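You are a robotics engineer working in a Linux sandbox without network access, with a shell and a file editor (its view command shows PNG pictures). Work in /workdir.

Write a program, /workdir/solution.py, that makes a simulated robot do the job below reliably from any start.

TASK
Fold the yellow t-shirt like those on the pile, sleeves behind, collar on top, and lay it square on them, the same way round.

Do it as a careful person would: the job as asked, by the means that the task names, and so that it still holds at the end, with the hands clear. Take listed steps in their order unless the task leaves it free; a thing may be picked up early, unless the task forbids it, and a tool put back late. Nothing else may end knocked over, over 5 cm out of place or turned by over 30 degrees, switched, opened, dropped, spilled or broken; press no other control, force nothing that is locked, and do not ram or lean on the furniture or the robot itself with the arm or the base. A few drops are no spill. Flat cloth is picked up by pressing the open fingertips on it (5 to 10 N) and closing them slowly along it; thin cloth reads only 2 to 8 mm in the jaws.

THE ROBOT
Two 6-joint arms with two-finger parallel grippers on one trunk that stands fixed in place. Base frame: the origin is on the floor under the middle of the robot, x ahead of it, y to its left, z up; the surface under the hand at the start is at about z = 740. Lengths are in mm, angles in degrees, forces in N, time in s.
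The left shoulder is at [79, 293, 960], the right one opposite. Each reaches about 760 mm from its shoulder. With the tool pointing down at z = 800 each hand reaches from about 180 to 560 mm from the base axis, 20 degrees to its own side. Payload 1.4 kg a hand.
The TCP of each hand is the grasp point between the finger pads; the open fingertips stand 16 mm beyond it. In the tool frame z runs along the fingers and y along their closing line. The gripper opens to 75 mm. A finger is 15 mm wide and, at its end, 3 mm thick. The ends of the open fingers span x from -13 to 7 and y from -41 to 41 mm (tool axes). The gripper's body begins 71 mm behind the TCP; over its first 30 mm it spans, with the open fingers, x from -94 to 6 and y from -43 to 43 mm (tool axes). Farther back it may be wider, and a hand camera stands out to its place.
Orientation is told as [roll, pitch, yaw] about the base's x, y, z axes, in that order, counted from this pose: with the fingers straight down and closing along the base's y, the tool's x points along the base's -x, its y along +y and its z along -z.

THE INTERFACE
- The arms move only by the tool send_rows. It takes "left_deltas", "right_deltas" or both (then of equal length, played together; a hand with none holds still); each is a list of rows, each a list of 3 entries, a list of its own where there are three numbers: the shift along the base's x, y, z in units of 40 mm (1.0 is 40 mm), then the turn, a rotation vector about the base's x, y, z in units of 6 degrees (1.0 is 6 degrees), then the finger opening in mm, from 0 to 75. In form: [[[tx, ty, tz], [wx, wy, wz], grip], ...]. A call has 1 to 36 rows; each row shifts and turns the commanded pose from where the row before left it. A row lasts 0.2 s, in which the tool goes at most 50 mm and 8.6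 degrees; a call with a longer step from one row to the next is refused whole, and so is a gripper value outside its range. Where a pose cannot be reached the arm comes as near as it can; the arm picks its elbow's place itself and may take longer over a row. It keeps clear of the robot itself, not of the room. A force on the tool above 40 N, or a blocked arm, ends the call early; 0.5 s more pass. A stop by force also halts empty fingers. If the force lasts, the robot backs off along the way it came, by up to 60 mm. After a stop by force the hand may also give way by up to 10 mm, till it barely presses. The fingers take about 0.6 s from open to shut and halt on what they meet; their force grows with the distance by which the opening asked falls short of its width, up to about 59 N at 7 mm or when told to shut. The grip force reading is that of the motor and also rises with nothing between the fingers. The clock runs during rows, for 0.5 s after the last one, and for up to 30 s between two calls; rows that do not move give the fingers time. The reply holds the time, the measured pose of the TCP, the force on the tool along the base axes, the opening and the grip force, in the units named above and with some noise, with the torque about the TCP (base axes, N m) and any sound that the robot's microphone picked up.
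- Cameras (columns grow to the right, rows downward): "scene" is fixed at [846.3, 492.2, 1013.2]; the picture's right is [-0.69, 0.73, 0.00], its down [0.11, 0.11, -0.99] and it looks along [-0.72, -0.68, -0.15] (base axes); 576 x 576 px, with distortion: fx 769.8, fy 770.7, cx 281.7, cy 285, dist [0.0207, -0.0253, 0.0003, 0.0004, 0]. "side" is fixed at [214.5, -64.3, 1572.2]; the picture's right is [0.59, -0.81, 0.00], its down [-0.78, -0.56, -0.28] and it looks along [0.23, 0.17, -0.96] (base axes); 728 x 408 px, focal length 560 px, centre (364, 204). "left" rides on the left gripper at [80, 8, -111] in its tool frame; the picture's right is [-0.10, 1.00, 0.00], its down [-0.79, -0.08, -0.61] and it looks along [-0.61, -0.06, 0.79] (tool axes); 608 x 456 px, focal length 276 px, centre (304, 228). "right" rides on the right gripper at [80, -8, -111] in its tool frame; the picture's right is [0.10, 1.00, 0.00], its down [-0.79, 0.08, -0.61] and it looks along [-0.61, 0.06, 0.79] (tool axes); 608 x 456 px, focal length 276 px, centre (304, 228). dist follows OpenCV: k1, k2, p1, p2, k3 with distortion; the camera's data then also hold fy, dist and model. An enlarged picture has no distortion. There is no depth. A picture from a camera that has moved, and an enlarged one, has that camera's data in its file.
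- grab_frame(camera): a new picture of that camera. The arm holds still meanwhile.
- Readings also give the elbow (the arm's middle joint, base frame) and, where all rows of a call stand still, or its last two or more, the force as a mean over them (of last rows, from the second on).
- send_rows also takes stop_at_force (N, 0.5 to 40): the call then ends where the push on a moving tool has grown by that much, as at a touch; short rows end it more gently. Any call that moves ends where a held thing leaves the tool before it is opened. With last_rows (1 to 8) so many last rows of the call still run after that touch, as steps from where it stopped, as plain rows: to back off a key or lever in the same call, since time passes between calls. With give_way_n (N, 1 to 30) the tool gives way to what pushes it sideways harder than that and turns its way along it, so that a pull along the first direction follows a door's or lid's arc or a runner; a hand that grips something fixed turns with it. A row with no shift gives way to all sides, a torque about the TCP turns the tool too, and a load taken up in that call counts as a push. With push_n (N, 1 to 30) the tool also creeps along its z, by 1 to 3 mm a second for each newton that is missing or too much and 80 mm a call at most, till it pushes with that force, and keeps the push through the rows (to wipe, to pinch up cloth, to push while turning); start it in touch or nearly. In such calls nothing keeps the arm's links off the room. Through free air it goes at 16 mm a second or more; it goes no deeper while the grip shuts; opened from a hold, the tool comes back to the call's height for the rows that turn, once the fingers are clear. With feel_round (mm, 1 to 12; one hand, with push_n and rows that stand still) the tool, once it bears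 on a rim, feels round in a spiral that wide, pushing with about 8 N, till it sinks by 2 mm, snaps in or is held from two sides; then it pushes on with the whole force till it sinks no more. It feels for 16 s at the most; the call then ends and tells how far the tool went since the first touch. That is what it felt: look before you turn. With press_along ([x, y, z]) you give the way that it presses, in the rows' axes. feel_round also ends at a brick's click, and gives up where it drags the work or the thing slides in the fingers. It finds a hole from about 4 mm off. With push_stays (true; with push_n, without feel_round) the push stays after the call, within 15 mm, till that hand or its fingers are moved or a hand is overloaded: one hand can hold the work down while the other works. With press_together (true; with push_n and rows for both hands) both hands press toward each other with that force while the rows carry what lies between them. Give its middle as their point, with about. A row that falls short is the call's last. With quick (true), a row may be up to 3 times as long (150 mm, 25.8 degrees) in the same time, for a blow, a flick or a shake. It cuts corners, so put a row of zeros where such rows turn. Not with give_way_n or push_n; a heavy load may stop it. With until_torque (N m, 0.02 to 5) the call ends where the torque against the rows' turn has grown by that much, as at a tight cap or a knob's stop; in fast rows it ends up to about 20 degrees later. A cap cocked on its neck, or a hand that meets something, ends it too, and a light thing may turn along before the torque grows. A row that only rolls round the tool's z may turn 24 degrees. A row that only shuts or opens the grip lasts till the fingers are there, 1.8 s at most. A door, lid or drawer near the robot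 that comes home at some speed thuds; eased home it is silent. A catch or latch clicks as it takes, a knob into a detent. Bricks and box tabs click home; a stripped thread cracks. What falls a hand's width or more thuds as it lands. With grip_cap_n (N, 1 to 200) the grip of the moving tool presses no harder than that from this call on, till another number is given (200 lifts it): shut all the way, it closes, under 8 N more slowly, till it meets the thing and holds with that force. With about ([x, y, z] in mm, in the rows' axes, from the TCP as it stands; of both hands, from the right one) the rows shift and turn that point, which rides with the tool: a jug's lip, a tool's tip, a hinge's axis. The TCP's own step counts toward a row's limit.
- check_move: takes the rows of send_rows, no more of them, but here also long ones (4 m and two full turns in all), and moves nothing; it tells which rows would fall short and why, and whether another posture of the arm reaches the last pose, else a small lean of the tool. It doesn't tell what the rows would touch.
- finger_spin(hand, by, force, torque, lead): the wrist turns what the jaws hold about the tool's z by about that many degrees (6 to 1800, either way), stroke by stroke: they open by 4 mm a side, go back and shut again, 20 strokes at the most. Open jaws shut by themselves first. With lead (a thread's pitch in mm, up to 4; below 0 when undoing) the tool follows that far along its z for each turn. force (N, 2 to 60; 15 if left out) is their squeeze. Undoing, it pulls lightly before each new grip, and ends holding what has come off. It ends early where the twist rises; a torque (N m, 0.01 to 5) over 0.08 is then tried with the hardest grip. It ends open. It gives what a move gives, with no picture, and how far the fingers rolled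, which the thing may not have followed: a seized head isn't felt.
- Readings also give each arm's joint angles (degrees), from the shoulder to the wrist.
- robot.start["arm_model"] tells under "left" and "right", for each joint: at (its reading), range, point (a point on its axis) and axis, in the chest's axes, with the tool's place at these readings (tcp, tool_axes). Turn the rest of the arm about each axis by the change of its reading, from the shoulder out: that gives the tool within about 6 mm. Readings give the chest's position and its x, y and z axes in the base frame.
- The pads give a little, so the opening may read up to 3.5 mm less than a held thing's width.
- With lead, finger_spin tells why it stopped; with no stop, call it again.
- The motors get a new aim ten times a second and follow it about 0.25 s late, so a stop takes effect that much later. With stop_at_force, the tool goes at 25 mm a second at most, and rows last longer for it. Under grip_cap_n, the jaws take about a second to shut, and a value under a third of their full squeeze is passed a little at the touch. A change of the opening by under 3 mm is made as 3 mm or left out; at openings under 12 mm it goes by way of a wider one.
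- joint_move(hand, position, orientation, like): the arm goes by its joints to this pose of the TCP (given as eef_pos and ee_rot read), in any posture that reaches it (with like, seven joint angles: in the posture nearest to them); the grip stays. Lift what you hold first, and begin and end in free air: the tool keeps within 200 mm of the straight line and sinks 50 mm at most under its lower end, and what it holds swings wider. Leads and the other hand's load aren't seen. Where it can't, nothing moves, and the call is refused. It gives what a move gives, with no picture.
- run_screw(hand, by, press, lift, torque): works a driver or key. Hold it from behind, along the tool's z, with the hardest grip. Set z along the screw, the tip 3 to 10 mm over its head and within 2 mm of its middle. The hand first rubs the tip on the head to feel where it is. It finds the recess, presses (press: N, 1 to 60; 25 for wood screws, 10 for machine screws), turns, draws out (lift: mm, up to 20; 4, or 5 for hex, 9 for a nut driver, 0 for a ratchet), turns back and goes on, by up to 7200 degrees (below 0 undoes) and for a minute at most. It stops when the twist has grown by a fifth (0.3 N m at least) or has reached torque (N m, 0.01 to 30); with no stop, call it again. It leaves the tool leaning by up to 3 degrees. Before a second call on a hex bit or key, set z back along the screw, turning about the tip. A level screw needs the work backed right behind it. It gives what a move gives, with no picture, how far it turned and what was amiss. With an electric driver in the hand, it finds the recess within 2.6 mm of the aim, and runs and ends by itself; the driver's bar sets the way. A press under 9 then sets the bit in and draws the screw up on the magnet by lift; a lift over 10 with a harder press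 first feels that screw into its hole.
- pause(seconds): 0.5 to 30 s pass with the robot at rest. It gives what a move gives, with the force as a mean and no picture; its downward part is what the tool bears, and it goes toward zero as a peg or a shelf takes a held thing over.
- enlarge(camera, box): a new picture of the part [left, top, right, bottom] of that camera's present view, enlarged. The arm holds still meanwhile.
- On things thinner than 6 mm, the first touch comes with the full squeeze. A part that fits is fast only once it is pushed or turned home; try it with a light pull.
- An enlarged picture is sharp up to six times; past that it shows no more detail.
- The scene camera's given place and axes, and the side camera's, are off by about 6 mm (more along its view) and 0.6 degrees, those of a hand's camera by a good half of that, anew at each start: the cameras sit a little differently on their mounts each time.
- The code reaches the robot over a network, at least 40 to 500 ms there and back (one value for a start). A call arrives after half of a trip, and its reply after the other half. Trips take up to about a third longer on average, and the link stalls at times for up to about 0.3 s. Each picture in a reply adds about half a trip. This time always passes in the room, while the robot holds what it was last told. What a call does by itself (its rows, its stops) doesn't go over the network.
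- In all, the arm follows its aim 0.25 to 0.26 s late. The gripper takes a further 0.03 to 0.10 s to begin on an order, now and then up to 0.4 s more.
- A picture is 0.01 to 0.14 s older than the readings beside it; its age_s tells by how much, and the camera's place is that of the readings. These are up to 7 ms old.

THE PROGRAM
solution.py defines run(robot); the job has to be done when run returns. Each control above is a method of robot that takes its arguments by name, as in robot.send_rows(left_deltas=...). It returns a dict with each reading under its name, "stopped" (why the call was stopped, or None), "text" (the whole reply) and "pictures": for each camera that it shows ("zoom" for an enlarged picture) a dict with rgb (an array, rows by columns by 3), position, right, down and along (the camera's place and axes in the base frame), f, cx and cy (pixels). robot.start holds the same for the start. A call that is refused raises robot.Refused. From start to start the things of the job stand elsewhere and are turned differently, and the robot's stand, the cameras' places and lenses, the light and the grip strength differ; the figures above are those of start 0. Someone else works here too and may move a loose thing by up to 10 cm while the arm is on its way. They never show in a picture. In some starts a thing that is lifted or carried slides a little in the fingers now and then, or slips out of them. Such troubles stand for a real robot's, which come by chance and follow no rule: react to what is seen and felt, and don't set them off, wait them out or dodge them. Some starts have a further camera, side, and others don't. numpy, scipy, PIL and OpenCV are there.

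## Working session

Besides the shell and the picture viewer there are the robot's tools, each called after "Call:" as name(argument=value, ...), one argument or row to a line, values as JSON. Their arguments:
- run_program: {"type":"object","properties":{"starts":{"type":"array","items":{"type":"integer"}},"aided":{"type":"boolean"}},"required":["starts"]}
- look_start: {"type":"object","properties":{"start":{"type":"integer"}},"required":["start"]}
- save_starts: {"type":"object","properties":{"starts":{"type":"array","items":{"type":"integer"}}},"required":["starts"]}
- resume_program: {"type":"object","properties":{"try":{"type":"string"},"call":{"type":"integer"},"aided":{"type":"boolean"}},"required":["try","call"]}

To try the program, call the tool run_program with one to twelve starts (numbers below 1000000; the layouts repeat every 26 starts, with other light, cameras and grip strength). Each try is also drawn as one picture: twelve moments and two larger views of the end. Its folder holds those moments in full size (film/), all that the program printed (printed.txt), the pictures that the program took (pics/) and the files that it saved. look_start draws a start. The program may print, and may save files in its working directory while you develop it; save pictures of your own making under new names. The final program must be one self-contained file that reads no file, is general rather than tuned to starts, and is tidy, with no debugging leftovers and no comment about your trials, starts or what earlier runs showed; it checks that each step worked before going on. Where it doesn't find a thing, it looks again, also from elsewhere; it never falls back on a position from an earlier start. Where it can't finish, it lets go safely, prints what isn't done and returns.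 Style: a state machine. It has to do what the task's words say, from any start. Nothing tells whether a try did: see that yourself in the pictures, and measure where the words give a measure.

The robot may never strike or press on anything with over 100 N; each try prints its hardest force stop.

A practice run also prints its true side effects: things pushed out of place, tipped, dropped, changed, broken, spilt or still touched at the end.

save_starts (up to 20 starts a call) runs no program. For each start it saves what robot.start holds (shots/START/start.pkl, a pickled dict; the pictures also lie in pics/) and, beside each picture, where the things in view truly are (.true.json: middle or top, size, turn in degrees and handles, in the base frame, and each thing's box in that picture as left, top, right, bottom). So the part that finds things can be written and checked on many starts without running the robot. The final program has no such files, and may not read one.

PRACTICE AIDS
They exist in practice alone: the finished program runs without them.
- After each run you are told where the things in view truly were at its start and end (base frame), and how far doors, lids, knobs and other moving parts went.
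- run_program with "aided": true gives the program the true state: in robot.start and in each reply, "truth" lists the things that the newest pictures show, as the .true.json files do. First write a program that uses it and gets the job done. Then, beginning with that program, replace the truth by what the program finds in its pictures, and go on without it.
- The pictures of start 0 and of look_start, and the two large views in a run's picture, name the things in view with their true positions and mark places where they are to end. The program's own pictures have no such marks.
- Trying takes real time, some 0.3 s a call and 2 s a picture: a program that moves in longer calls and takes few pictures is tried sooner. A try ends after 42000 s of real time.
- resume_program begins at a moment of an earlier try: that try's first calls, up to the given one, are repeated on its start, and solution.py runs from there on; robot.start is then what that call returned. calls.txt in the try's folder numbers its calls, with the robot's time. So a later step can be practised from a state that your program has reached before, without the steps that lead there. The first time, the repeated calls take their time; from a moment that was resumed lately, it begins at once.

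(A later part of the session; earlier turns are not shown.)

```bash
cd /workdir; cat src/c_skills.py
```

```text
# ---------------------------------------------------------------- looking

def shoot(rig, arm):
    return View(rig, arm, rig.robot.grab_frame(camera=arm.name)["pictures"][arm.name])


def look(rig, *stations):
    views = []
    for station in stations:
        rig.travel(station)
        views += [shoot(rig, arm) for arm in station]
    return views


def mirrored(rig, tip, yaw=0.0, pitch=0.0, middle=0.0):
    """A pose for the left hand and its mirror image for the right, fingers shut."""
    return {arm: Pose((tip[0], middle + arm.side * tip[1], tip[2]), attitude(0, pitch, arm.side * yaw), 0)
            for arm in rig.arms}


def vantage(arm, target, yaw, distance):
    """A pose whose camera has the target in the part of its picture that the fingers leave free."""
    across = heading(bearing(target - arm.points[0]) + 90)
    for lean in sorted(range(-20, 55, 5), key=abs):
        axes = turn(across, -lean) @ attitude(0, 0, yaw)
        camera = target - distance * (turn(axes[:, 1], -20) @ axes[:, 2])
        pose = Pose(camera - axes @ CAMERA, axes, 0)
        if arm.solve(pose, arm.zero, margin=6) is not None:
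            return pose
    raise Trouble(f"the {arm.name} camera cannot be brought over {np.round(target)}")


def look_across(rig, middle):
    """Views of cloth in front of the robot, by both hands from its two sides."""
    x, y = np.clip(middle[:2], (340, -60), (445, 60))
    return look(rig, *[mirrored(rig, (x + step, 115, 935), -90, -18, y) for step in (-35, 35)])


def look_round(rig, arm, middle):
    """Views of a folded shirt by one hand, from above its two sides."""
    out = bearing(middle - arm.points[0])
    first = 1 if wrap(bearing(-arm.goal.axes[:, 0]) - out) > 0 else -1
    stations = [{arm: vantage(arm, middle + step * heading(out), out + 80 * side, 330)}
                for side, step in ((first, -35), (first, 35), (-first, 35), (-first, -35))]
    other = rig.other(arm)
    if np.linalg.norm(other.goal.tip - rig.rest(other).tip) > 20:
        rig.travel({other: rig.rest(other), **stations[0]})
    return look(rig, *stations)


# ---------------------------------------------------------------- handling cloth

FRONT = 204.0                                   # a low camera nearer than this meets the robot's mount
HOLDS = np.array([(45, 125), (45, -125), (365, 135), (365, -135)])      # places to press on a flat shirt
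HEM_CORNER, SLEEVE_END = (4, 171), (301, 239)   # where a flat shirt's side is pinched
FOLD = dict(slack=22, lead=0.15, rise=0.8, lift=8, hem_roll=45, hem_end=8, hem_wipe=0,
            sleeve_roll=0, sleeve_end=(16, 24), sleeve_wipe=38, haste=1.0)
COLLAR = dict(inset=13, outside=5, opening=33, round=60, end=26, roll=8, wipe=25, spare=0)
TWIRL = dict(force=3.0, play=4.5)
DRAG = dict(lean=45, under=20, at=0.47, away=0.4,
            path=((215, 25), (145, 55), (108, 88), (70, 120), (42, 88), (19, 53), (2, 22)))


def touch(rig, poses, force):
    """Set the fingertips down on the poses from above and press with the force."""
    rig.go({arm: pose.but(22 * UP) for arm, pose in poses.items()})
    rig.settle(poses)
    rig.follow({arm: [pose.but(height * UP) for height in (18, 13, 9, 5, 2)]
                + [pose.but(press=share * force) for share in (0.2, 0.5, 0.8, 1)] for arm, pose in poses.items()})
    for _ in range(4):
        rise = {arm: arm.pose().tip[2] - arm.goal.tip[2] for arm in poses}
        off = [arm for arm in poses if abs(rise[arm]) > 1.5]
        if not off:
            return
        rig.follow({arm: [arm.goal.but(rise[arm] * UP)] for arm in off})


def press_along(rig, paths, force):
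    """From above the paths' beginnings: press on the cloth, move it along them and lift off."""
    touch(rig, {arm: path[0] for arm, path in paths.items()}, force)
    rig.follow({arm: [pose.but((arm.goal.tip[2] - path[0].tip[2]) * UP, press=force) for pose in path[1:]]
                for arm, path in paths.items()})
    rig.carry({arm: [arm.goal.but(height * UP, press=0) for height in (0, 8, 25, 55)] for arm in paths})


def hold_pairs(start, end):
    """Pairs of holds for sliding a flat shirt, those first that pull the cloth rather than push it."""
    grid = np.stack(np.meshgrid(np.arange(10, 440, 20.0), np.arange(-250, 251, 20.0)), -1).reshape(-1, 2)
    cloth = grid[[cv2.pointPolygonTest(np.float32(outline(PATTERN)), point, False) > 0 for point in grid.tolist()]]
    drag = start.local(end.point(*cloth.T)) - cloth
    drag /= np.linalg.norm(drag, axis=1)[:, None] + 1e-6
    centre = cloth.mean(0)
    load = np.r_[drag.mean(0), ((cloth - centre) * drag[:, ::-1]).mean(0) @ (1, -1)]

    def pushing(pair):
        a, b = pair - centre
        forces = np.linalg.lstsq([[1, 0, 1, 0], [0, 1, 0, 1], [-a[1], a[0], -b[1], b[0]]], load, rcond=None)[0]
        apart = (a - b) / np.linalg.norm(a - b)
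        return min(sum(1.3 * np.linalg.norm(force) - force @ arm / np.linalg.norm(arm)
                       for force, arm in ((forces[:2] + t * apart, a), (forces[2:] - t * apart, b)))
                   for t in np.linspace(-0.5, 1, 16))
    return sorted(HOLDS[[(0, 1), (2, 3), (2, 1), (0, 3), (2, 0), (1, 3)]], key=pushing)


def slide(rig, start, end, pairs):
    """Slide the shirt from one frame to another, each hand pressing on it, with the first pair in reach."""
    count = int(np.linalg.norm(start.point(*HOLDS.T) - end.point(*HOLDS.T), axis=1).max() / 12) + 2
    frames = [Frame(*(start.origin + t * (end.origin - start.origin))[:2], start.angle + t * wrap(end.angle - start.angle))
              for t in np.r_[0, ease(count)]]

    def path(arm, hold, other, yaw, lean):
        taut = 3 * (hold - other) / np.linalg.norm(hold - other)
        tips = [frame.point(*(hold + taut * min(1, k / 3)), CLOTH) for k, frame in enumerate(frames)]
        if hold[0] < PATTERN[1, 0]:
            axes = [attitude(0, -lean, -arm.side * yaw)] * len(tips)
        else:
            axes = arm.leans([tip + 60 * UP for tip in tips], bearing(tips[-1] - arm.points[0]))
        return [Pose(tip, tool, 0) for tip, tool in zip(tips, axes)]

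    for left, right in pairs:
        for posture in ((80, 30), (80, 40), (0, -8), (45, 0)):
            try:
                paths = {rig.left: path(rig.left, left, right, *posture), rig.right: path(rig.right, right, left, *posture)}
            except Trouble:
                continue
            above = {arm: poses[0].but(60 * UP) for arm, poses in paths.items()}
            if rig.allows({arm: [above[arm]] + [pose.but(-5 * UP, press=4) for pose in poses] + [poses[-1].but(50 * UP)]
                           for arm, poses in paths.items()}) and rig.tries(above):
                press_along(rig, paths, 4)
                return
    raise Trouble("the hands do not reach the shirt")


def shove(rig, arm, start, end, spin, z):
    """Move a folded shirt's middle from start to end and turn it, under the two open fingertips."""
    first, last = (bearing(point - arm.points[0]) for point in (start, end))
    count = int(max(abs(spin) / 6, np.linalg.norm(end - start) / 12)) + 2
    turned, shares = spin + np.clip(spin, -TWIRL["play"], TWIRL["play"]), np.r_[0, ease(count)]
    yaws = ((first + last - turned) / 2 if abs(spin) > 30 else last - turned) + shares * turned
    tips = [np.r_[(start + t * (end - start))[:2], z] for t in shares]
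    path = [Pose(tip, tool, 75) for tip, tool in zip(tips, arm.leans(tips, yaws))]
    rig.travel({arm: path[0].but(70 * UP)})
    press_along(rig, {arm: path}, TWIRL["force"])


def closing_line(pose, toward):
    """The direction along the jaws' closing line that points most nearly the given way."""
    return pose.axes[:, 1] * np.sign(pose.axes[:, 1] @ toward)


def astride(arm, edge, inward, opening=33):
    """Open jaws across a flat edge: one finger bears on the table just outside it, the other on the cloth."""
    tip = edge + heading(inward) * opening / 2
    axes = arm.leans([tip - 8 * UP, tip + 30 * UP] * 2, wrap(2 * (inward - 90)) / 2, -6)[1]
    return Pose(tip, turn(heading(inward + 90), -2.5) @ axes, opening)


def pinch(rig, grips):
    """Pinch up cloth, for {arm: (pose, inward)}: the inner finger stays and the outer one closes on it."""
    for attempt in range(3):
        touch(rig, {arm: pose.but(9 * attempt * heading(inward)) for arm, (pose, inward) in grips.items()}, 6)
        rig.follow({arm: [arm.goal.but(t * pose.grip / 2 * closing_line(pose, heading(inward)), grip=(1 - t) * pose.grip)
                          for t in np.arange(1, 9) / 8] for arm, (pose, inward) in grips.items()})
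        grips = {arm: grip for arm, grip in grips.items() if not arm.holds()}
        if not grips:
            return
        rig.follow({arm: [arm.goal.but(height * UP, grip=pose.grip, press=0) for height in (3, 6, 15, 22)]
                    for arm, (pose, _) in grips.items()})
    raise Trouble("the fingers do not get hold of the cloth")


def letting_go(pose, toward, wipe):
    """Open the jaws in a direction, wipe the pinched curl flat that way, and draw the hand back."""
    line = closing_line(pose, toward)
    path = [pose.but(k / 2 * line * (1, 1, 0) + abs(k / 2 * line[2]) * UP, grip=k, press=0) for k in (12, 18, 24)]
    level = line * (1, 1, 0) / np.linalg.norm(line[:2])
    path += [path[-1].but(t * wipe * level) for t in (0.2, 0.4, 0.6, 0.8, 1.0)]
    return path + [path[-1].but(k * (0.6 * UP - 0.5 * pose.axes[:, 2])) for k in (10, 28, 50)]


def carry_over(rig, paths, toward, wipes):
    """Carry pinched cloth along the paths and let go. If a hand loses it, the other lays it back."""
    try:
        rig.follow(paths)
    except Trouble:
        holding = [arm for arm in paths if arm.holds()]
        if holding:
            reached = min(np.argmin([np.linalg.norm(pose.tip - arm.goal.tip) for pose in paths[arm]]) for arm in holding)
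            rig.follow({arm: [pose.but(8 * UP) for pose in path[reached::-1]] for arm, path in paths.items()})
            rig.carry({arm: letting_go(arm.goal, -toward, 20) for arm in paths})
        raise
    rig.carry({arm: letting_go(arm.goal, toward, wipes[arm]) for arm in paths})


def take_side(rig, arm, frame, side, edge, pattern):
    """Pinch the shirt's side at edge, a (u, distance from the middle). Gives the frame as this hand finds it.

    With a pattern, the shirt is flat here and the hand's camera checks its place from close by."""
    point, other = frame.point(edge[0], side * edge[1], CLOTH), rig.other(arm)
    aside = {} if other.holds() else {other: Pose((400, other.side * 330, 900), attitude(), 0)}
    slants = frame.angle - side * np.array([59, 52, 44, 34, 24])
    for inward in slants:
        pose = astride(arm, point, inward)
        if (pose.tip + pose.axes @ CAMERA)[0] > FRONT or inward == slants[-1]:
            rig.travel({arm: pose.but(55 * UP, grip=0), **aside})
            if rig.allows({arm: [pose, pose.but(-5 * UP - 6 * frame.u, press=6)]}):
                break
    shift = np.zeros(3)
    if pattern is not None:
        found, _, share = fit_shirt([shoot(rig, arm)], frame, pattern, False)
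        if share > 0.08:
            shift = found.point(edge[0], side * edge[1], CLOTH) - point
        elif not other.holds():
            raise Trouble("the shirt is no longer where it was")
    pinch(rig, {arm: (pose.but(shift), inward)})
    return Frame(*(frame.origin + shift)[:2], frame.angle)


def flap_path(arm, frame, side, line, yaw, rolls, height, haste):
    """The arc on which a hand lays the cloth that it holds over a line, given as a distance from the middle.

    With haste above 1 the hand turns to its last yaw early, which keeps it farther from the other hand."""
    u, v = frame.local(arm.goal.tip) * (1, side)
    flap, shares = max(v - line, 15), ease(16)
    along, up = np.cos(np.pi * shares), np.sin(np.pi * shares)
    across = v + flap * (along - 1 - FOLD["lead"] * up) + FOLD["slack"] * shares
    heights = arm.goal.tip[2] + (FOLD["rise"] * flap + FOLD["lift"]) * up + height * shares
    tips = [frame.point(u, side * offset, z) for offset, z in zip(across, heights)]
    first = bearing(turn(frame.u, -side * rolls[0]) @ arm.goal.axes[:, 1]) - 90
    axes = arm.leans(tips, first + np.minimum(haste * shares, 1) * wrap(frame.angle - side * yaw - first))
    return arm.within_reach([Pose(tip, turn(frame.u, side * np.interp(t, (0, 1), rolls)) @ tool, 0)
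                             for t, tip, tool in zip(shares, tips, axes)])


def fold_side(rig, frame, side, hem, sleeve, lines, layer, pattern=None):
    """Fold one side in, by its hem, its sleeve or both; lines are the fold's distances from the middle there."""
    across, beside = (rig.right, rig.left) if side > 0 else (rig.left, rig.right)
    flaps, wipes = {}, {across: FOLD["hem_wipe"], beside: FOLD["sleeve_wipe"]}
    if hem is not None:
        found = take_side(rig, across, frame, side, hem, pattern)
        rig.go({across: across.goal.but(3 * UP, press=0, axes=turn(frame.u, side * 25) @ across.goal.axes)})
        flaps[across] = found, side, lines[0], 10, (25, FOLD["hem_roll"]), FOLD["hem_end"] - 3
    if sleeve is not None:
        found = take_side(rig, beside, frame, side, sleeve, pattern)
        flaps[beside] = found, side, lines[1], 30, (0, FOLD["sleeve_roll"]), FOLD["sleeve_end"][layer]
    for haste in FOLD["haste"] * np.array([1, 1.6, 2.6]):
        paths = {arm: flap_path(arm, *flap, haste) for arm, flap in flaps.items()}
        if rig.allows({arm: [pose.but((arm is across) * 8 * frame.u) for pose in path] for arm, path in paths.items()}):
            break
    carry_over(rig, paths, -side * frame.v, wipes)
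    rig.carry(rig.route({arm: arm.goal.but(arm.side * 70 * frame.v + 20 * UP) for arm in paths}))


def fold_collar(rig, strip, length):
    """Take the strip by its shoulders and lay them toward the hem, so that it ends as long as asked."""
    frame, grips, paths = strip.frame, {}, {}
    _, right, left = np.median(strip.patch.sides(strip.length - 65, strip.length - 35), 0)
    for arm, v in ((rig.left, left - COLLAR["inset"]), (rig.right, right + COLLAR["inset"])):
        edge = frame.point(np.median(strip.patch.ends(v - 7, v + 7)[:, 2]), v, CLOTH)
        inward = frame.angle - arm.side * 135
        grips[arm] = astride(arm, edge - COLLAR["outside"] * heading(inward), inward, COLLAR["opening"]), inward
    rig.travel({arm: pose.but(45 * UP) for arm, (pose, _) in grips.items()})
    pinch(rig, grips)
    foot = strip.length - 13 - 2 * length + COLLAR["spare"]     # where the falling leg of the path meets the table
    off_middle = (left + right) / 2
    for roll in range(COLLAR["roll"], -21, -7):
        for arm in rig.arms:
            (first, v), paths[arm] = frame.local(arm.goal.tip), []
            last = Pose(0, turn(frame.v, -roll) @ attitude(0, -27, frame.angle - arm.side * 80), 0)
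            half = (first - foot) / 2
            for t in ease(22):
                u = first + t * (foot + COLLAR["end"] - first)
                height = np.hypot(half, COLLAR["round"]) - np.hypot(u - foot - half, COLLAR["round"])
                tip = frame.point(u, v + arm.side * min(8 * t, 2) - t * off_middle, arm.goal.tip[2] + height)
                paths[arm].append(Pose(tip, arm.goal.toward(last, t).axes, 0))
            paths[arm] = arm.within_reach(paths[arm])
        wholes = {arm: path + letting_go(path[-1], -frame.u, COLLAR["wipe"]) for arm, path in paths.items()}
        if rig.allows({arm: [pose.but(-2 * arm.side * frame.v) for pose in path] for arm, path in wholes.items()}):
            break
    carry_over(rig, paths, -frame.u, dict.fromkeys(rig.arms, COLLAR["wipe"]))


def leaning(arm, frame, tip, pitch):
    """A pose at the tip that points across the frame toward the other arm, by up to 45 degrees; and by how much."""
    for lean in range(DRAG["lean"], -21, -3):
        pose = Pose(tip, turn(frame.u, -arm.side * lean) @ attitude(0, -pitch, frame.angle), 0)
        if arm.solve(pose, arm.zero, margin=6) is not None:
            break
    return pose, lean


def scoop(rig, arm, pose, way):
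    """Slip the lower finger along the table under the edge of a folded shirt and shut the jaws on all its layers."""
    touch(rig, {arm: pose}, 2)
    if arm.pose().tip[2] > pose.tip[2] + 12:
        raise Trouble("the finger does not get down beside the shirt")
    rig.follow({arm: [arm.goal.but((arm.pose().tip[2] + 2.5 - arm.goal.tip[2]) * UP, press=0)] * 2})
    rig.go({arm: arm.goal.but((14 + DRAG["under"]) * way + 2.5 * UP)}, speed=6)
    rig.follow({arm: [arm.goal.but(2 * t * UP, grip=(1 - t) * pose.grip) for t in np.arange(1, 7) / 6]})
    if not arm.holds() or arm.gap < 4:
        let_down(rig, arm, -way)
        raise Trouble("the jaws do not hold all layers of the shirt")


def let_down(rig, arm, away):
    """Open the jaws upward and draw the lower finger out from under the cloth."""
    upper, back = closing_line(arm.goal, UP - 0.3 * away), DRAG["away"] * away - arm.goal.axes[:, 2]
    path = [arm.goal.but(k / 2 * upper[2] * UP, grip=k) for k in (14, 22, 30)]
    path += [path[-1].but(k * back / np.linalg.norm(back)) for k in (8, 18, 30, 45)]
    rig.carry({arm: path + [path[-1].but(k * UP) for k in (15, 30)]})


def draw_onto(rig, arm, package, pile, top):
    """Take the folded shirt by the side next to the pile, draw it up over the pile and lay it down.

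    The shirt always trails at a slant: hanging, it would fall open, and flat, it would drag the pile along."""
    def stations(along, held, pitch):
        along += (pile.length - package.length) / 2
        return [leaning(arm, pile.frame, pile.frame.point(along, held - side * back, top + height), pitch)
                for back, height in DRAG["path"]]

    def near_edge(patch):
        return np.median(patch.sides(along - 15, along + 15)[:, 2 if side > 0 else 1])
    side, frame, along = arm.side, package.frame, DRAG["at"] * package.length
    edge, way = near_edge(package.patch), -side * frame.v
    for pitch in range(0, 41, 5):
        pose, lean = leaning(arm, frame, frame.point(along, edge, TABLE + 20), pitch)
        if lean > 40 and min(lean for _, lean in stations(along + 8, side * 60, pitch)) > 10:
            break
    pose = Pose(frame.point(along, edge + side * 14, TABLE + 2) + 27.5 * closing_line(pose, way), pose.axes, 55)
    rig.travel({arm: pose.but(70 * UP, grip=0)})
    close = Patch([shoot(rig, arm)], frame, (along, 0), TABLE + 6, ((-80, 300), (-220, 220)))
    shift = near_edge(close) - edge
    scoop(rig, arm, pose, way)
    draw_onto.note = shift, pitch, *frame.local(arm.pose().tip)
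    rig.carry(rig.route(*[{arm: pose} for pose, _ in stations(*frame.local(arm.pose().tip), pitch)], speed=16))
    let_down(rig, arm, side * pile.frame.v)
```

```bash
cd /workdir; cat src/d_job.py; cat dev/build.sh; cat dev/v3.py; cat dev/sum.sh
```

```text
# ---------------------------------------------------------------- the job

PACKAGE = TABLE + 12                            # height of a folded shirt's outline
TWIRL_REACH = 440.0                             # an upright hand turns freely within this radius
STAGE = 325.0                                   # the folded shirt waits this far beside the pile
MOST_VISITS, MOST_TROUBLES = 8, 3               # of one state
SIDES = dict(hem=6, sleeve=11, follow=0.5, draw=45)


class Job:
    """The state machine. Each state looks or acts and returns the next one; None ends the job."""

    def __init__(self, robot):
        self.rig = Rig(robot)
        self.visits, self.troubles = Counter(), Counter()
        self.frame = self.pattern = None        # the shirt while it lies open
        self.pile = self.top = self.arm = None  # the pile, its height and the arm next to it
        self.sides = []                         # the sides that are still to be folded in
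        self.strip = self.package = None        # the shirt with its sides in, and fully folded
        self.middle = self.angle = None         # where the folded shirt is expected
        self.views = []
        self.undone = "the shirt is not folded"

    def run(self):
        state = self.find_shirt
        while state is not None:
            name = state.__name__
            self.visits[name] += 1
            try:
                if self.visits[name] > MOST_VISITS:
                    raise Trouble("it does not get better")
                state = state()
            except (Trouble, self.rig.robot.Refused) as trouble:
                print(f"Trouble in {name}: {trouble}")
                self.troubles[name] += 1
                self.rig.withdraw()
                state = self.second_look(state) if self.troubles[name] < MOST_TROUBLES else None
        print(f"Not done: {self.undone}." if self.undone else "The shirt lies folded on the pile.")

    def second_look(self, state):
        """The state to go on with after trouble: the one that looks at what the troubled one works on."""
        return {self.centre_shirt: self.check_flat, self.fold_side: self.check_side, self.draw_in: self.check_strip,
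                self.fold_collar: self.check_strip, self.line_up: self.check_package,
                self.lay_on: self.check_package}.get(state, state)

    def find_shirt(self):
        """Find the open shirt, and calibrate the arms and their cameras on its outline."""
        rig, wider = self.rig, 35 * self.troubles["find_shirt"]
        self.views = look(rig, *[mirrored(rig, (x, y + wider, z), yaw, pitch) for x, y, z, yaw, pitch in (
            (330, 165, 975, 0, 0), (400, 210, 955, -75, 0), (500, 170, 915, -30, -10),
            (330, 150, 885, 30, 0), (270, 150, 865, 0, 0))])
        frame, likeness = match_pattern(Plan(self.views))
        if likeness < 0.55:
            raise Trouble("no open shirt is in sight")
        self.frame, self.pattern, share = fit_shirt(self.views, frame, PATTERN, True)
        for arm in rig.arms:
            arm.goal = arm.pose().but(grip=0)
        if share < 0.6:
            raise Trouble("the shirt's outline does not show")
        return self.find_pile if self.pile is None else self.centre_shirt

    def find_pile(self):
        """Find the pile in the views so far, or else by looking outward on both sides."""
        near = None if self.troubles["find_pile"] else find_pile(self.views)
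        if near is None:
            self.views = look(self.rig, *[
                {arm: vantage(arm, np.array([x, arm.side * y, TABLE + 60]), arm.side * yaw, 330) for arm in self.rig.arms}
                for x, y, yaw in ((450, 400, 0), (400, 580, 45), (560, 560, 45))])
            near = find_pile(self.views)
        if near is None:
            raise Trouble("no pile is in sight")
        self.arm = self.rig.left if near[1] > 0 else self.rig.right
        self.measure_pile(near)
        self.sides = [self.arm.side, -self.arm.side]
        self.rig.travel({self.arm: self.rig.rest(self.arm)})
        return self.centre_shirt

    def measure_pile(self, near):
        views = look_round(self.rig, self.arm, np.r_[near[:2], TABLE + 62])
        mark = find_print(views, np.r_[near[:2], TABLE + 62])
        if mark is None:
            raise Trouble("the top of the pile does not show")
        pile = measure_folded(views, mark, mark[2] - 5)
        if pile.likeness < 0:
            raise Trouble("the collar on the pile does not show")
        self.pile, self.top = pile, mark[2]

    def room(self, frame):
        """How much farther than needed the pile is from a flat shirt and from the fingers that pinch it."""
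        pile, flip = self.pile, (1, self.arm.side)

        def distance(points):
            offset = pile.frame.local(frame.point(*(points * flip).T)) - (pile.length / 2 - 8, 0)
            return np.linalg.norm(np.maximum(np.abs(offset) - (pile.length / 2, pile.width / 2), 0), axis=1).min()
        return min(distance(np.array([HEM_CORNER, SLEEVE_END])) - 30, distance(outline_samples(self.pattern)[0]) - 8)

    def centre_shirt(self):
        """Slide the shirt to where both hands reach its sides, with its sleeve clear of the pile."""
        away = -self.arm.side
        places = [Frame(287, away * y, away * angle) for y, angle in ((8, 0), (16, 0), (18, 2), (20, 4), (22, 6))]
        wanted = next((frame for frame in places if self.room(frame) > 6), places[-1])
        along, across = np.abs(wanted.local(self.frame.origin))
        there = along < 15 and across < 22 and abs(wrap(self.frame.angle - wanted.angle)) < 4.5
        if there and self.room(self.frame) > min(self.room(wanted) - 10, 0) or self.visits["centre_shirt"] > 3:
            return self.fold_side
        slide(self.rig, self.frame, wanted, hold_pairs(self.frame, wanted))
        self.frame = wanted
        return self.check_flat

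    def check_flat(self):
        views = look_across(self.rig, self.frame.point(220, 0))
        self.frame, _, share = fit_shirt(views, match_pattern(Plan(views))[0], self.pattern, False)
        return self.centre_shirt if share > 0.5 else self.find_shirt

    def fold_lines(self, side):
        """The fold's distances from the middle at the hem and at the sleeve, for the width of the pile."""
        half = np.full(2, self.pile.width / 2)
        if side != self.arm.side:
            patch = Patch(self.views, self.frame, (200, 0))
            folded = [np.median(np.abs(patch.sides(*zone)[:, 1 if side > 0 else 2])) for zone in ((15, 90), (290, 370))]
            half -= SIDES["follow"] * np.clip(folded - half, -20, 20)
        return half + (SIDES["hem"], SIDES["sleeve"])

    def fold_side(self):
        side = self.sides[0]
        fold_side(self.rig, self.frame, side, HEM_CORNER, SLEEVE_END, self.fold_lines(side), 2 - len(self.sides), self.pattern)
        return self.check_side

    def check_side(self):
        """Look at the side in hand: fold it again if it is flat, tuck in what sticks out, or go on."""
        side, layer = self.sides[0], 2 - len(self.sides)
        self.views = look_across(self.rig, self.frame.point(220, 0))
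        frame, _, share = fit_shirt(self.views, self.frame, self.pattern, False)
        if share > 0.3:
            self.frame = frame
        elif layer == 0:
            return self.find_shirt
        u, right, left = Patch(self.views, self.frame, (200, 0)).sides(8, 420).T
        out = left if side > 0 else -right
        if out[u < 60].max(initial=0) > PATTERN[0, 1] - 12 and out.max() > PATTERN[3, 1] - 25:
            return self.fold_side
        loose = []
        for zone in (u < 150, u > 200):
            farthest = out[zone].max(initial=0)
            places = u[zone & (out > farthest - 8)]
            loose.append((places[len(places) // 4], farthest + 3) if farthest > self.pile.width / 2 + 32 else None)
        if any(loose) and self.visits["tuck", side] < 2:
            self.visits["tuck", side] += 1
            fold_side(self.rig, self.frame, side, *loose, self.fold_lines(side), 1)
            return self.check_side
        self.sides.pop(0)
        if self.sides:
            return self.fold_side
        self.strip = Folded(self.views, self.frame.point(220, 0), self.frame.angle, CLOTH, 300)
        return self.draw_in

    def draw_in(self):
        """Draw the strip nearer, so that the hands reach its shoulders."""
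        frame = self.strip.frame
        hem, collar = frame.origin[1], frame.point(self.strip.length, 0)[1]
        if abs(collar) < 22 and abs(frame.angle) < 3.5:
            wanted, holds = Frame(280 - SIDES["draw"], np.clip(hem, -15, 15), frame.angle), [(60, 60), (60, -60)]
        else:
            wanted, holds = Frame(280 - SIDES["draw"], 0, 0), [(320, 0), (60, 0)][::1 if collar > 0 else -1]
        slide(self.rig, frame, wanted, [np.array(holds)])
        self.frame = wanted
        return self.check_strip

    def check_strip(self):
        self.views = look_across(self.rig, self.frame.point(220, 0))
        self.strip = Folded(self.views, self.frame.point(220, 0), self.frame.angle, CLOTH, 300)
        if self.strip.length < 1.5 * self.pile.length:
            self.middle, self.angle = self.frame.point(self.pile.length / 2 - 15, 0), self.frame.angle + 180
            return self.check_package
        self.frame = self.strip.frame
        return self.fold_collar

    def fold_collar(self):
        fold_collar(self.rig, self.strip, self.pile.length + 3)
        self.middle, self.angle = self.frame.point(self.pile.length / 2 - 15, 0), self.frame.angle + 180
        return self.check_package

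    def check_package(self):
        """Measure the folded shirt; if it is still a strip, go back to that."""
        middle = np.r_[self.middle[:2], PACKAGE + 12]
        self.package = measure_folded(look_round(self.rig, self.arm, middle), middle, PACKAGE, self.angle)
        if self.package.length > 1.5 * self.pile.length:
            return self.check_strip
        self.middle, self.angle = self.package.middle(), self.package.frame.angle
        self.undone = "the folded shirt is not on the pile"
        return self.line_up

    def stage(self):
        """The place beside the pile from which the folded shirt is drawn onto it."""
        place = self.pile.frame.point(self.pile.length / 2, -self.arm.side * STAGE)
        too_far = np.clip(np.linalg.norm((place - self.arm.points[0])[:2]) - 520, 0, 50)
        return place + (max(305 - place[0], 0) - too_far) * self.pile.frame.u

    def line_up(self):
        """Turn the folded shirt the same way round as the pile and bring it beside it."""
        arm, place = self.arm, self.stage()
        spin = wrap(self.pile.frame.angle - self.angle)
        along, across = np.abs(self.pile.frame.local(place) - self.pile.frame.local(self.middle))
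        patience = 1 + 0.5 * max(self.visits["line_up"] - 3, 0)
        if abs(spin) < 9 * patience and along < 25 * patience and across < 28 * patience:
            return self.check_pile
        if abs(spin) > 30:
            offset = (place - arm.points[0]) * (1, 1, 0)
            place = place - offset * max(1 - TWIRL_REACH / np.linalg.norm(offset), 0)
            swing = bearing(offset) - bearing(self.middle - arm.points[0])
            spin = swing + wrap(spin - swing)
        shove(self.rig, arm, self.middle, place, spin, TABLE + 8)
        self.middle, self.angle = place, self.pile.frame.angle
        return self.check_package

    def check_pile(self):
        """Make sure that the pile is still where it was."""
        before = self.pile
        self.measure_pile(before.middle())
        moved = np.linalg.norm(self.pile.middle() - before.middle()) > 12 or abs(self.pile.frame.angle - before.frame.angle) > 5
        return self.check_package if moved else self.lay_on

    def lay_on(self):
        draw_onto(self.rig, self.arm, self.package, self.pile, self.top)
        self.undone = "the folded shirt does not lie square on the pile"
        return self.inspect

    def inspect(self):
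        """Compare the outline of pile and shirt with that of the pile, and push the shirt square if need be."""
        pile, middle = self.pile, np.r_[self.pile.middle()[:2], self.top + 22]
        views = look_round(self.rig, self.arm, middle)
        patch = Patch(views, pile.frame, (110, 0), self.top + 8, ((-120, 340), (-220, 220)))
        right, left = np.median(patch.sides(20, pile.length - 45)[:, 1:], 0) * (-1, 1) - pile.width / 2
        near, far = -np.median(patch.ends(-60, 60)[:, 1]), patch.collar()[0] - pile.length
        self.overhang = np.array([near, far, right, left])
        if self.overhang.max() < 25:
            self.undone = None
        return self.finish

    def finish(self):
        self.rig.travel({arm: self.rig.rest(arm) for arm in self.rig.arms})


def run(robot):
    Job(robot).run()
#!/bin/bash
# usage: build.sh [variant files]  -> /workdir/solution.py ; without arguments the clean program
cd /workdir
if [ $# -gt 0 ]; then cat src/[a-y]_*.py dev/hook.py "$@" > ${TARGET:-solution.py}; else cat src/[a-y]_*.py > ${TARGET:-solution.py}; fi
python3 -m py_compile ${TARGET:-solution.py}
TRACE = ('fold_collar',)
def variant(k):
    COLLAR.update([dict(inset=14), dict(inset=9), dict(inset=12, outside=0, opening=35)][k % 3])
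    say(COLLAR)
#!/bin/bash
cd /workdir; for d in $(ls -d runs/$1_* | sort -t t -k3 -n); do f=$d/out.txt
echo "${d#*start} P$(grep PINCH $f | tr -d "a-zA-Z'(),[]\n" | tr -s ' ') S$(grep STRIP $f | tail -1 | grep -o '] [-0-9.]* L.*like [-0-9.]*') K$(grep PACKAGE $f | tail -1 | grep -o ' L.*') g$(grep SCOOP $f | cut -d' ' -f2 | tr '\n' ' ')$(grep NOTE $f | grep -o '\[.*' | sed 's/\.[0-9]//g') $(grep OVERH $f | tail -1 | sed 's/\.[0-9]//g; s/OVERHANG/O/')"
[ -n "$2" ] && { grep 'REP package' $f | tail -1 | cut -c12-; grep 'REP final' $f | tail -1 | cut -c10-; } | tr -d ',' | sed 's/\[\[/[/g; s/\]\]/]/g'; done
```

```bash
cd /workdir; cat dev/hook.py; cat dev/obs.py; cat dev/x2.py; cat dev/dry.py | head -120; cat dev/sheet.py dev/crop.py dev/last.sh
```

```text
# ---- development harness
import os, pickle, time, traceback
START = int(os.path.basename(os.getcwd()).split('start')[1].split('_')[0]) if 'start' in os.path.basename(os.getcwd()) else 0
OUT = open('out.txt', 'w', buffering=1)
np.set_printoptions(linewidth=200, formatter={'float': lambda v: '%.1f' % v})
def say(*a): print(*a, file=OUT)
RESUME = None; STOP = None; TRACE = (); SNAPS = {}
class Halt(BaseException): pass
class Spy:
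    def __init__(s, robot): s.r = robot; s.start = robot.start; s.n = 0; s.truth = {}; s.clock = 0; s.note(robot.start); s.state = ''; s.k = 0
    def note(s, r):
        for t in r.get('truth') or []:
            if 'own_corners' in t: s.truth['shirt'] = t
            elif 'folded' in t['name'] and t['centre'][2] > 785: s.truth['pile'] = t
    def tell(s, label):
        t = s.truth.get('shirt')
        if t: say('TRUTH', label, dict(c=np.array(t['own_corners']).round().astype(int).tolist(), neck=t['neck'], top=t['top_z'], centre=t.get('centre'), size=t.get('size'), pile=[s.truth.get('pile', {}).get(k) for k in ('centre', 'yaw')]))
    def snap(s, cam, name):
        try: p = s.grab_frame(camera=cam)['pictures'][cam]['rgb']
        except Exception: return
        cv2.imwrite('s_%03d_%s.jpg' % (s.n, name), p[..., ::-1])
    def zoom(s, rig, arm, name):
        x, y = s.box; p = s.enlarge(camera=arm.name, box=[x - 90, y - 70, x + 90, y + 70])['pictures']['zoom']['rgb']
        cv2.imwrite('s_%03d_%s.jpg' % (s.n, name), p[::-1, ::-1, ::-1])
    def __getattr__(s, name):
        f = getattr(s.r, name)
        if name == 'Refused': return f
        def call(**k):
            r = f(**k); s.n += 1; s.note(r)
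            if name in ('send_rows', 'joint_move', 'pause'):
                s.clock = r['clock']
                say('  #%d %s t=%.1f' % (s.n, name[:5], r['clock']), *['%s %s %s g%.1f F%s' % (h[0], np.array(r[h + '_eef_pos']), np.array(r[h + '_ee_rot']), r[h + '_finger_gap'], np.array(r[h + '_ft_force'])) for h in ('left', 'right') if h + '_deltas' in k or k.get('hand') == h], r['stopped'] or '', [r[x] for x in r if 'reach' in x] or '')
            if name == 'check_move' and 'every row is in reach' not in r['text']: say('  #%d check' % s.n, r['text'][:260].replace('\n', ' '))
            return r
        return call
def freeze(o):
    if isinstance(o, Arm): return ('arm', o.name)
    if isinstance(o, (Frame, Pose, Folded, Patch, View)): return ('obj', type(o).__name__, {k: freeze(v) for k, v in o.__dict__.items() if k != 'yellow'})
    if isinstance(o, list): return [freeze(x) for x in o]
    return o
def thaw(o, rig):
    if isinstance(o, tuple) and len(o) and isinstance(o[0], str):
        if o[0] == 'arm': return getattr(rig, o[1])
        if o[0] == 'obj':
            c = globals()[o[1]]; x = c.__new__(c); x.__dict__.update({k: thaw(v, rig) for k, v in o[2].items()})
            if o[1] == 'View': x.yellow = yellowness(x.rgb)
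            return x
    if isinstance(o, list): return [thaw(x, rig) for x in o]
    return o
def keep(name, V):
    pickle.dump([(v.arm.name, v.q, v.arm.errors, v.rgb, v.focal, v.centre, v.mount_place, v.mount_axes, v.clear.astype(np.uint8)) for v in V], open('v_%s.pkl' % name, 'wb'))
def report(s, f, label):
    if 'pile' not in s.truth: return
    t, p = s.truth['shirt'], s.truth['pile']; L = lambda q: (f.frame.local(np.array(q, float)) - (f.length / 2, 0)).round().astype(int).tolist()
    say('REP', label, 'hem', L(t['own_corners'][:2]), 'slv', L(t['own_corners'][2:]), 'neck', L(t['neck']), 'c', L(t['centre']), 'top', int(t['top_z']), *(('pile', L(p['centre']), '%.0f' % wrap(p['yaw'] + 90 - f.frame.angle)) if label != 'package' else ()))
def brief(p): return None if p is None else '%s %.1f L %.0f W %.0f neck %.0f like %.1f' % (p.middle()[:2], p.frame.angle, p.length, p.width, p.neck, p.likeness)
def after(name, call):
    f = globals()[name]
    def g(*a, **k):
        r = f(*a, **k); call(r, *a, **k); return r
    globals()[name] = g
def looked(V, rig, *a):
    s = rig.robot; s.k += 1; keep('%02d_%s' % (s.k, s.state), V); s.tell('%02d_%s' % (s.k, s.state))
after('look', looked)
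after('fit_shirt', lambda r, *a: say('FIT', r[0].origin[:2], '%.1f share %.2f' % (r[0].angle, r[2])))
after('pinch', lambda r, rig, g: say('PINCH', [(a.name, a.gap) for a in g]))
after('scoop', lambda r, rig, arm, *a: (say('SCOOP', arm.gap, arm.goal.tip), rig.robot.snap(arm.name, 'scoop')))
after('draw_onto', lambda r, *a: say('NOTE shift, pitch, along, held', np.array(draw_onto.note, float)))
_follow = Rig.follow
def follow(rig, paths, **k):
    s = rig.robot
    _follow(rig, paths, **k)
    if s.state in TRACE and s.state != 'lay_on' and any(a.gap > 0.6 and a.goal.grip in (0, 24, 30) for a in paths): s.snap('scene', s.state); s.tell('trace')
Rig.follow = follow
def watched(name):
    f = getattr(Job, name)
    def state(job):
        s = job.rig.robot; s.state = name; say('STATE', name, 'call', s.n, 't %.0f' % s.clock)
        data = dict(state=name, k=s.k, job={k: freeze(v) for k, v in job.__dict__.items() if k not in ('rig', 'views', 'find_shirt')}, views=freeze(job.views) if name == 'fold_side' and len(job.sides) == 1 else [],
                    arms={a.name: {k: freeze(v) for k, v in a.__dict__.items()} for a in job.rig.arms})
        pickle.dump(data, open('st_%03d_%s.pkl' % (s.n, name), 'wb'))
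        if STOP and STOP(job, name): raise Halt()
        try: r = f(job)
        except Exception as e: say('TROUBLE', name, repr(e)); say([t.name for t in traceback.extract_tb(e.__traceback__)][2:]); raise
        if name in ('find_pile', 'check_pile'): say('PILE', brief(job.pile), job.top)
        if name in ('check_strip',) or r is not None and r.__name__ == 'draw_in': say('STRIP', brief(job.strip), job.strip.patch.sides(10, 420)[::25, 1:].T.astype(int).tolist())
        if name == 'check_package': say('PACKAGE', brief(job.package))
        if name == 'inspect': say('OVERHANG', job.overhang); report(s, job.pile, 'final')
        if name == 'check_package': report(s, job.package, 'package')
        if name == 'find_shirt': say('ERRORS', job.rig.left.errors, job.rig.right.errors)
        return r
    state.__name__ = name; setattr(Job, name, state)
for _n in [k for k, v in vars(Job).items() if callable(v) and k not in ('__init__', 'run', 'second_look', 'measure_pile', 'fold_lines', 'stage') and v.__code__.co_argcount == 1]: watched(_n)
def variant(k): pass
def run(robot):
    spy = Spy(robot); variant(START // 26); job = None
    if RESUME and type(robot).__name__ != 'Dry':
        import glob
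        folder, call = RESUME(robot.start); path = sorted(glob.glob('/workdir/runs/%s/st_%03d_*.pkl' % (folder, call)), key=os.path.getmtime)[0]; data = pickle.load(open(path, 'rb'))
        spy.start = {**pickle.load(open('/workdir/shots/%d/start.pkl' % (START % 26), 'rb')), **robot.start}; spy.n = call; spy.k = data['k']
        job = Job(spy)
        for a in job.rig.arms: a.__dict__.update({k: thaw(v, job.rig) for k, v in data['arms'][a.name].items()}); a.read(robot.start)
        job.__dict__.update({k: thaw(v, job.rig) for k, v in data['job'].items()}); job.views = thaw(data['views'], job.rig)
        job.visits[data['state']] -= 1; job.find_shirt = getattr(job, data['state'])
    try: (job or Job(spy)).run()
    except Halt: pass
    except Exception as e: say(traceback.format_exc()); print('CRASH', repr(e)[:150])
def observer(arm, target, camera):
    target, camera = np.array(target, float), np.array(camera, float)
    for back in np.arange(0, 0.8, 0.05):
        c = camera + back * (np.array([300, arm.side * 200, 1000]) - camera); d = target - c
        down = np.degrees(np.arctan2(-d[2], np.linalg.norm(d[:2])))
        for dy, up in ((0, 14), (25, 8), (-25, 8), (35, 0), (-35, 0)):
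            axes = attitude(0, -(90 - down - up), bearing(d) + dy); pose = Pose(c - axes @ CAMERA, axes, 0)
            if pose.tip[2] > 790 and arm.solve(pose, arm.zero, margin=6) is not None: return pose
def observe(rig, target, name, half=150):
    o = rig.left; s = rig.robot
    if s.__dict__.get('oq') is None or np.abs(s.oq.q - o.q).max() > 1: s.oq = shoot(rig, o)
    v = s.oq; x, y = v.project(np.array(target, float)); h = int(np.clip(276 * half / ((target - v.place) @ v.axes[:, 2]), 50, 200))
    x, y = int(np.clip(x, h * 1.2 + 1, 607 - h * 1.2)), int(np.clip(y, h, 456 - h))
    p = s.enlarge(camera='left', box=[int(x - h * 1.2), y - h, int(x + h * 1.2), y + h])['pictures']['zoom']['rgb']
    cv2.imwrite('s_%03d_%s.jpg' % (s.n, name), p[::-1, ::-1, ::-1] if v.axes[2, 1] > 0 else p[..., ::-1])
def topview(V, f, span, z, cell=0.75, power=12):
    P = f.point(*np.meshgrid(np.arange(span[0][1], span[0][0], -cell), np.arange(span[1][1], span[1][0], -cell), indexing='ij'), z); im = tot = 0
    for v in V:
        px, o = v.project(P), P - v.place
        w = (sample(v.clear, px) > .99) * (o @ v.axes[:, 2] > 30) * (o[..., 2] ** 2 / (o ** 2).sum(-1)) ** power
        im = im + w[..., None] * sample(v.rgb, px); tot = tot + w
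    return np.ascontiguousarray((im / np.maximum(tot, 1e-30)[..., None]).astype(np.uint8)[..., ::-1])
def final(rig, arm, pile, top):
    s = rig.robot; m = np.r_[pile.middle()[:2], top + 22]
    V = look(rig, {arm: vantage(arm, m + 45 * heading(bearing(m - arm.points[0])), bearing(m - arm.points[0]), 320)})
    cv2.imwrite('s_%03d_top.jpg' % s.n, topview(V, pile.frame, ((-60, 280), (-170, 170)), top + 20)); report(s, pile, 'final')
    observe(rig, m, 'end', 130)
RESUME = lambda st: ('023_start965', 201)
STOP = lambda job, name: name != 'lay_on'
X = dict(at=0.47, yaw=0, path=((215, 25), (145, 55), (108, 88), (70, 120), (42, 88), (19, 53), (2, 22)), watch=(70, 2))
def leaning(frame, side, lean, pitch):
    return turn(frame.u, -side * lean) @ attitude(0, -pitch, frame.angle)
def draw_onto(rig, arm, package, pile, top):
    s = rig.robot; side, along = arm.side, X["at"] * package.length
    inward = package.frame.angle - side * 90
    edge = np.median(package.patch.sides(along - 15, along + 15)[:, 1])
    pose = beside_edge(arm, package.frame.point(along, edge), inward, 55)
    rig.travel({arm: pose.but(70 * UP), rig.left: observer(rig.left, (360, -420, 830), (500, 20, 900))})
    scoop(rig, arm, pose, heading(inward))
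    along, held = package.frame.local(arm.pose().tip); say('held', np.array([along, held]))
    for back, height in X['path']:
        tip = pile.frame.point(along + (pile.length - package.length) / 2, held - side * back, top + height)
        for lean in range(45, -30, -3):
            pose = Pose(tip, turn(UP, X['yaw']) @ leaning(pile.frame, side, lean, 0), 0)
            if arm.solve(pose, arm.zero, 6) is not None: break
        rig.carry(rig.route({arm: pose}, speed=16))
        if back in X['watch']: observe(rig, pile.frame.point(110, 10, top + 25), str(back), 130); report(s, pile.frame, pile.length, '%d %d' % (back, lean) + str(pile.frame.local(arm.pose().tip)))
    s.snap('right', 'own')
    upper = closing_line(arm.goal, UP - 0.3 * side * pile.frame.v)
    back = DRAG["away"] * side * pile.frame.v - arm.goal.axes[:, 2]
    path = [arm.goal.but(k / 2 * upper[2] * UP, grip=k) for k in (14, 22, 30)]
    path += [path[-1].but(k * back / np.linalg.norm(back)) for k in (8, 18, 30, 45)]
    rig.carry({arm: path + [path[-1].but(k * UP) for k in (15, 30)]})
    final(rig, arm, pile, top)
"""kinematic dry run of solution.py with rendered flat shapes"""
import sys,os,pickle,json,numpy as np,cv2,time
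n=int(sys.argv[1]);d='/tmp/dry/000_start%d'%n;os.system('rm -rf '+d);os.makedirs(d,exist_ok=True);os.chdir(d)
SRC=os.environ.get('TARGET','/workdir/solution.py')
G={};exec(compile(open(SRC).read(),SRC,'exec'),G);globals().update({k:v for k,v in G.items() if k[0]!='_' and k not in('n','d')})
def folded_shape(L,W=180): return np.array([(0,-W/2),(0,W/2),(L-19,W/2),(L-8,62),(L+3,52),(L-6,38),(L-12,0),(L-6,-38),(L+3,-52),(L-8,-62),(L-19,-W/2)])
class Dry:
    class Refused(Exception): pass
    def __init__(s,n):
        s.start=pickle.load(open('/workdir/shots/%d/start.pkl'%(n%26),'rb'));s.A={h:Arm(h,s.start) for h in('left','right')};s.t=0
        T=[];import glob
        for f in sorted(glob.glob('/workdir/shots/%d/pics/*.true.json'%(n%26))):
            j=json.load(open(f));T+=j if isinstance(j,list) else j.get('things',[])
        s.cmd={h:list(a.chain(a.q)[:2]) for h,a in s.A.items()};s.mount={}
        for h,a in s.A.items():
            p=s.start['pictures'][h];tcp,tool=s.cmd[h];s.mount[h]=(tool.T@(np.array(p['position'])-tcp),tool.T@np.array([p['right'],p['down'],p['along']]).T,p)
        t=[t for t in T if 'own_corners' in t][0];c=np.array(t['own_corners']);h=(c[0]+c[1])/2
        s.f=Frame(h[0],h[1],bearing(np.array(t['neck'])-h));s.shape=outline(PATTERN);s.z=743;s.mark=False
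        x,y,a=pickle.load(open('/workdir/dev/piles.pkl','rb')).get(n%26,(420,-520,-80));s.q=Frame(*(np.array([x,y,0])-110*heading(a+90))[:2],a+90);s.pinched=0
    def reply(s):
        r=dict(clock=s.t,stopped=None,text='')
        for h,a in s.A.items():
            q=np.insert(a.q,2,0);tcp,tool=a.chain(a.q)[:2]
            r.update({h+'_joint angles':q,h+'_finger_gap':max(a.gap,7*s.pinched),h+'_ft_force':[0,0,0],h+'_eef_pos':tcp,h+'_ee_rot':Rotation.from_matrix(tool@TOOL_DOWN.T).as_euler('xyz',degrees=True),h+'_gripper_force':0})
        return r
    def send_rows(s,**k):
        for h,a in s.A.items():
            rows=k.get(h+'_deltas') or []
            assert len(rows)<=36
            for t,w,g in rows:
                assert np.linalg.norm(t)*40<=50 and np.linalg.norm(w)*6<=8.6
                s.cmd[h]=[s.cmd[h][0]+40*np.array(t),from_rotvec(6*np.array(w))@s.cmd[h][1]];a.gap=g
                tip=s.cmd[h][0]+s.cmd[h][1]@TIP;tip[2]=max(tip[2],743+max(0,abs(s.cmd[h][1][2,1])*g/2-3))
                q=a.solve(Pose(tip,s.cmd[h][1],0),margin=0)
                if q is not None:a.q=q
        s.t+=.5+.2*max(len(v) for x,v in k.items() if 'deltas' in x)
        return s.reply()
    def joint_move(s,hand,like,**k):
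        a=s.A[hand];a.q=np.array(like)[JOINTS];s.cmd[hand]=list(a.chain(a.q)[:2]);return s.reply()
    def check_move(s,**k): return dict(text='every row is in reach')
    def pause(s,seconds): return s.reply()
    def grab_frame(s,camera):
        if camera not in s.A: raise s.Refused()
        a=s.A[camera];tcp,tool=a.chain(a.q)[:2];mp,ma,p=s.mount[camera];P=tcp+tool@mp;X=tool@ma
        r,c=np.indices((456,608));rays=np.stack([(c+.5-p['cx'])/p['f'],(r+.5-p['cy'])/p['f'],np.ones(r.shape)],-1)@X.T
        rgb=np.full((456,608,3),120.);disc=np.array([101+27*np.cos(np.arange(24)*.262),27*np.sin(np.arange(24)*.262)]).T
        Y,B=(200,170,60),(90,90,200);layers=[(s.z,s.f,s.shape,Y),(797,s.q,folded_shape(218),Y),(802,s.q,disc,B)]+[(s.z+10,s.f,disc,B)]*s.mark
        for z,f,shape,col in sorted(layers,key=lambda l:l[0]):
            pts=P+rays*(z-P[2])/np.minimum(rays[...,2:],-1e-3);m=np.zeros((1200,1800),np.uint8)
            cv2.fillPoly(m,[np.round(f.point(*shape.T)[:,1::-1]+(900,0)).astype(np.int32)],255)
            y=cv2.remap(m,(pts[...,1]+900).astype(np.float32),pts[...,0].astype(np.float32),1)[...,None]/255
            rgb=y*col+(1-y)*rgb
        return dict(pictures={camera:dict(p,rgb=rgb.astype(np.uint8),position=P,right=X[:,0],down=X[:,1],along=X[:,2])})
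R=Dry(n)
def then(name,call):
    f=G[name]
    def g(*a,**k):
        R.pinched=name in('fold_side','fold_collar','draw_onto');r=f(*a,**k);R.pinched=0;call(*a,**k);return r
    G[name]=g
def slid(rig,start,end,*a): R.f=end
def side(rig,f,s,*a):
    R.shape=R.shape.copy();m=R.shape[:,1]*s>90;R.shape[m,1]=s*90;R.shape[m&(R.shape[:,0]>400),0]=425
    if np.abs(R.shape[:,1]).max()<91:R.shape=folded_shape(440)
def collar(*a): R.f=Frame(*R.f.point(207,0)[:2],R.f.angle+180);R.shape=folded_shape(220);R.z=752;R.mark=True
def shoved(rig,arm,a,b,spin,*x): h=R.f.angle+spin*.97;R.f=Frame(*(R.f.point(110,0)+b-a-110*heading(h))[:2],h)
def drawn(*a): R.f=Frame(*R.q.point(0,18)[:2],R.q.angle);R.z=812
for k,v in dict(slide=slid,fold_side=side,fold_collar=collar,shove=shoved,draw_onto=drawn).items():then(k,v)
t=time.time();G['run'](R);print('dry',n,'sim %.0f s, real %.0f s'%(R.t,time.time()-t))
"""contact sheet: sheet.py RUN kind[,kind] [starts...] ; one column per start, one row per picked look"""
import sys,re,ast; sys.path.insert(0,'/workdir/dev')
from lib import *
exec(open('/workdir/dev/relief.py').read())
def truths(d):
    out={}
    for l in open(d+'/out.txt'):
        if l.startswith('TRUTH') and not l.startswith('TRUTH trace'): out[l.split()[1]]=ast.literal_eval(l[l.index('{'):])
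    return out
def top(V,f,span,z,cell=1.25,power=12,one=None):
    us=np.arange(span[0][1],span[0][0],-cell); vs=np.arange(span[1][1],span[1][0],-cell)
    P=f.point(*np.meshgrid(us,vs,indexing='ij'),z); im=0; tot=0
    for v in (V if one is None else [V[one]]):
        px,o=v.project(P),P-v.place
        w=(sample(v.clear,px)>.99)*(o@v.axes[:,2]>30)*(o[...,2]**2/(o**2).sum(-1))**power
        im=im+w[...,None]*sample(v.rgb,px); tot=tot+w
    return np.ascontiguousarray((im/np.maximum(tot,1e-30)[...,None]).astype(np.uint8)[...,::-1])
def label(im,t): cv2.putText(im,t,(3,14),0,0.5,(0,0,255),1,cv2.LINE_AA); return im
def grid(rows):
    h=[max(i.shape[0] for i in r) for r in rows]; W=max(sum(i.shape[1]+2 for i in r) for r in rows); out=np.zeros((sum(h)+2*len(h),W,3),np.uint8); y=0
    for r,hh in zip(rows,h):
        x=0
        for i in r: out[y:y+i.shape[0],x:x+i.shape[1]]=i; x+=i.shape[1]+2
        y+=hh+2
    return out
def dirs(run,starts=()): return sorted([d for d in glob.glob('/workdir/runs/%s_*'%run) if not starts or d.split('start')[1] in starts],key=lambda d:int(d.split('start')[1]))
def looks(d,kind): return sorted(glob.glob(d+'/v_??_%s.pkl'%kind))
if __name__=='__main__':
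    rows=[]
    for spec in sys.argv[2].split(','):
        kind,i=spec.split(':'); row=[]
        for d in dirs(sys.argv[1],sys.argv[3:]):
            L=looks(d,kind)
            try: p=L[int(i)]
            except IndexError: continue
            rig,V=load_views(p); n=d.split('start')[1]
            if kind in('check_side','check_strip','check_flat'):
                x0=250 if kind!='check_strip' else 205
                t=truths(d).get(os.path.basename(p)[2:-4]); y=t['neck'][1] if t else 10
                im=top(V,Frame(x0,y/2+5,0),((0,500),(-135,135)),748,1.9)
            else:
                t=truths(d)[os.path.basename(p)[2:-4]]; c=np.array(t['centre'] if kind!='inspect' else t['pile'][0]); z=765 if kind!='inspect' else 825
                a=0 if kind!='inspect' else t['pile'][1]+90
                im=top(V,Frame(*c[:2],a),((-150,150),(-140,140)),z,1.6)
            row.append(label(im,n+' '+os.path.basename(p)[2:4]))
        rows.append(row)
    cv2.imwrite('/workdir/dev/v.jpg',grid(rows),[cv2.IMWRITE_JPEG_QUALITY,88])
"""crop.py RUN kind:i views(comma) starts... : raw crops round the shirt"""
import sys; sys.path.insert(0,'/workdir/dev')
from sheet import *
kind,i=sys.argv[2].split(':'); rows=[]
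for k in map(int,sys.argv[3].split(',')):
    row=[]
    for d in dirs(sys.argv[1],sys.argv[4:]):
        p=looks(d,kind)[int(i)]; rig,V=load_views(p); t=truths(d)[os.path.basename(p)[2:-4]]
        c=np.array(t['centre']); a=bearing(np.array(t['neck'])-c) if kind!='inspect' else t['pile'][1]+90
        row.append(label(top(V,Frame(*c[:2],a),((-150,160),(-145,145)),c[2]+10,1.0,one=k),d.split('start')[1]))
    rows.append(row)
cv2.imwrite('/workdir/dev/v.jpg',grid(rows),[cv2.IMWRITE_JPEG_QUALITY,88])
#!/bin/bash
cd /workdir; d=$(ls -d runs/* | tail -1); date; echo $d
grep -v '^  #\|^TRUTH' $d/out.txt | sed "s/'size': None, //; s/\.0//g" | cut -c1-230 | tail -${3:-24}; python3 dev/show.py dev/v.jpg ${1:-4} ${2:-0.55} $d/s_*.jpg
```

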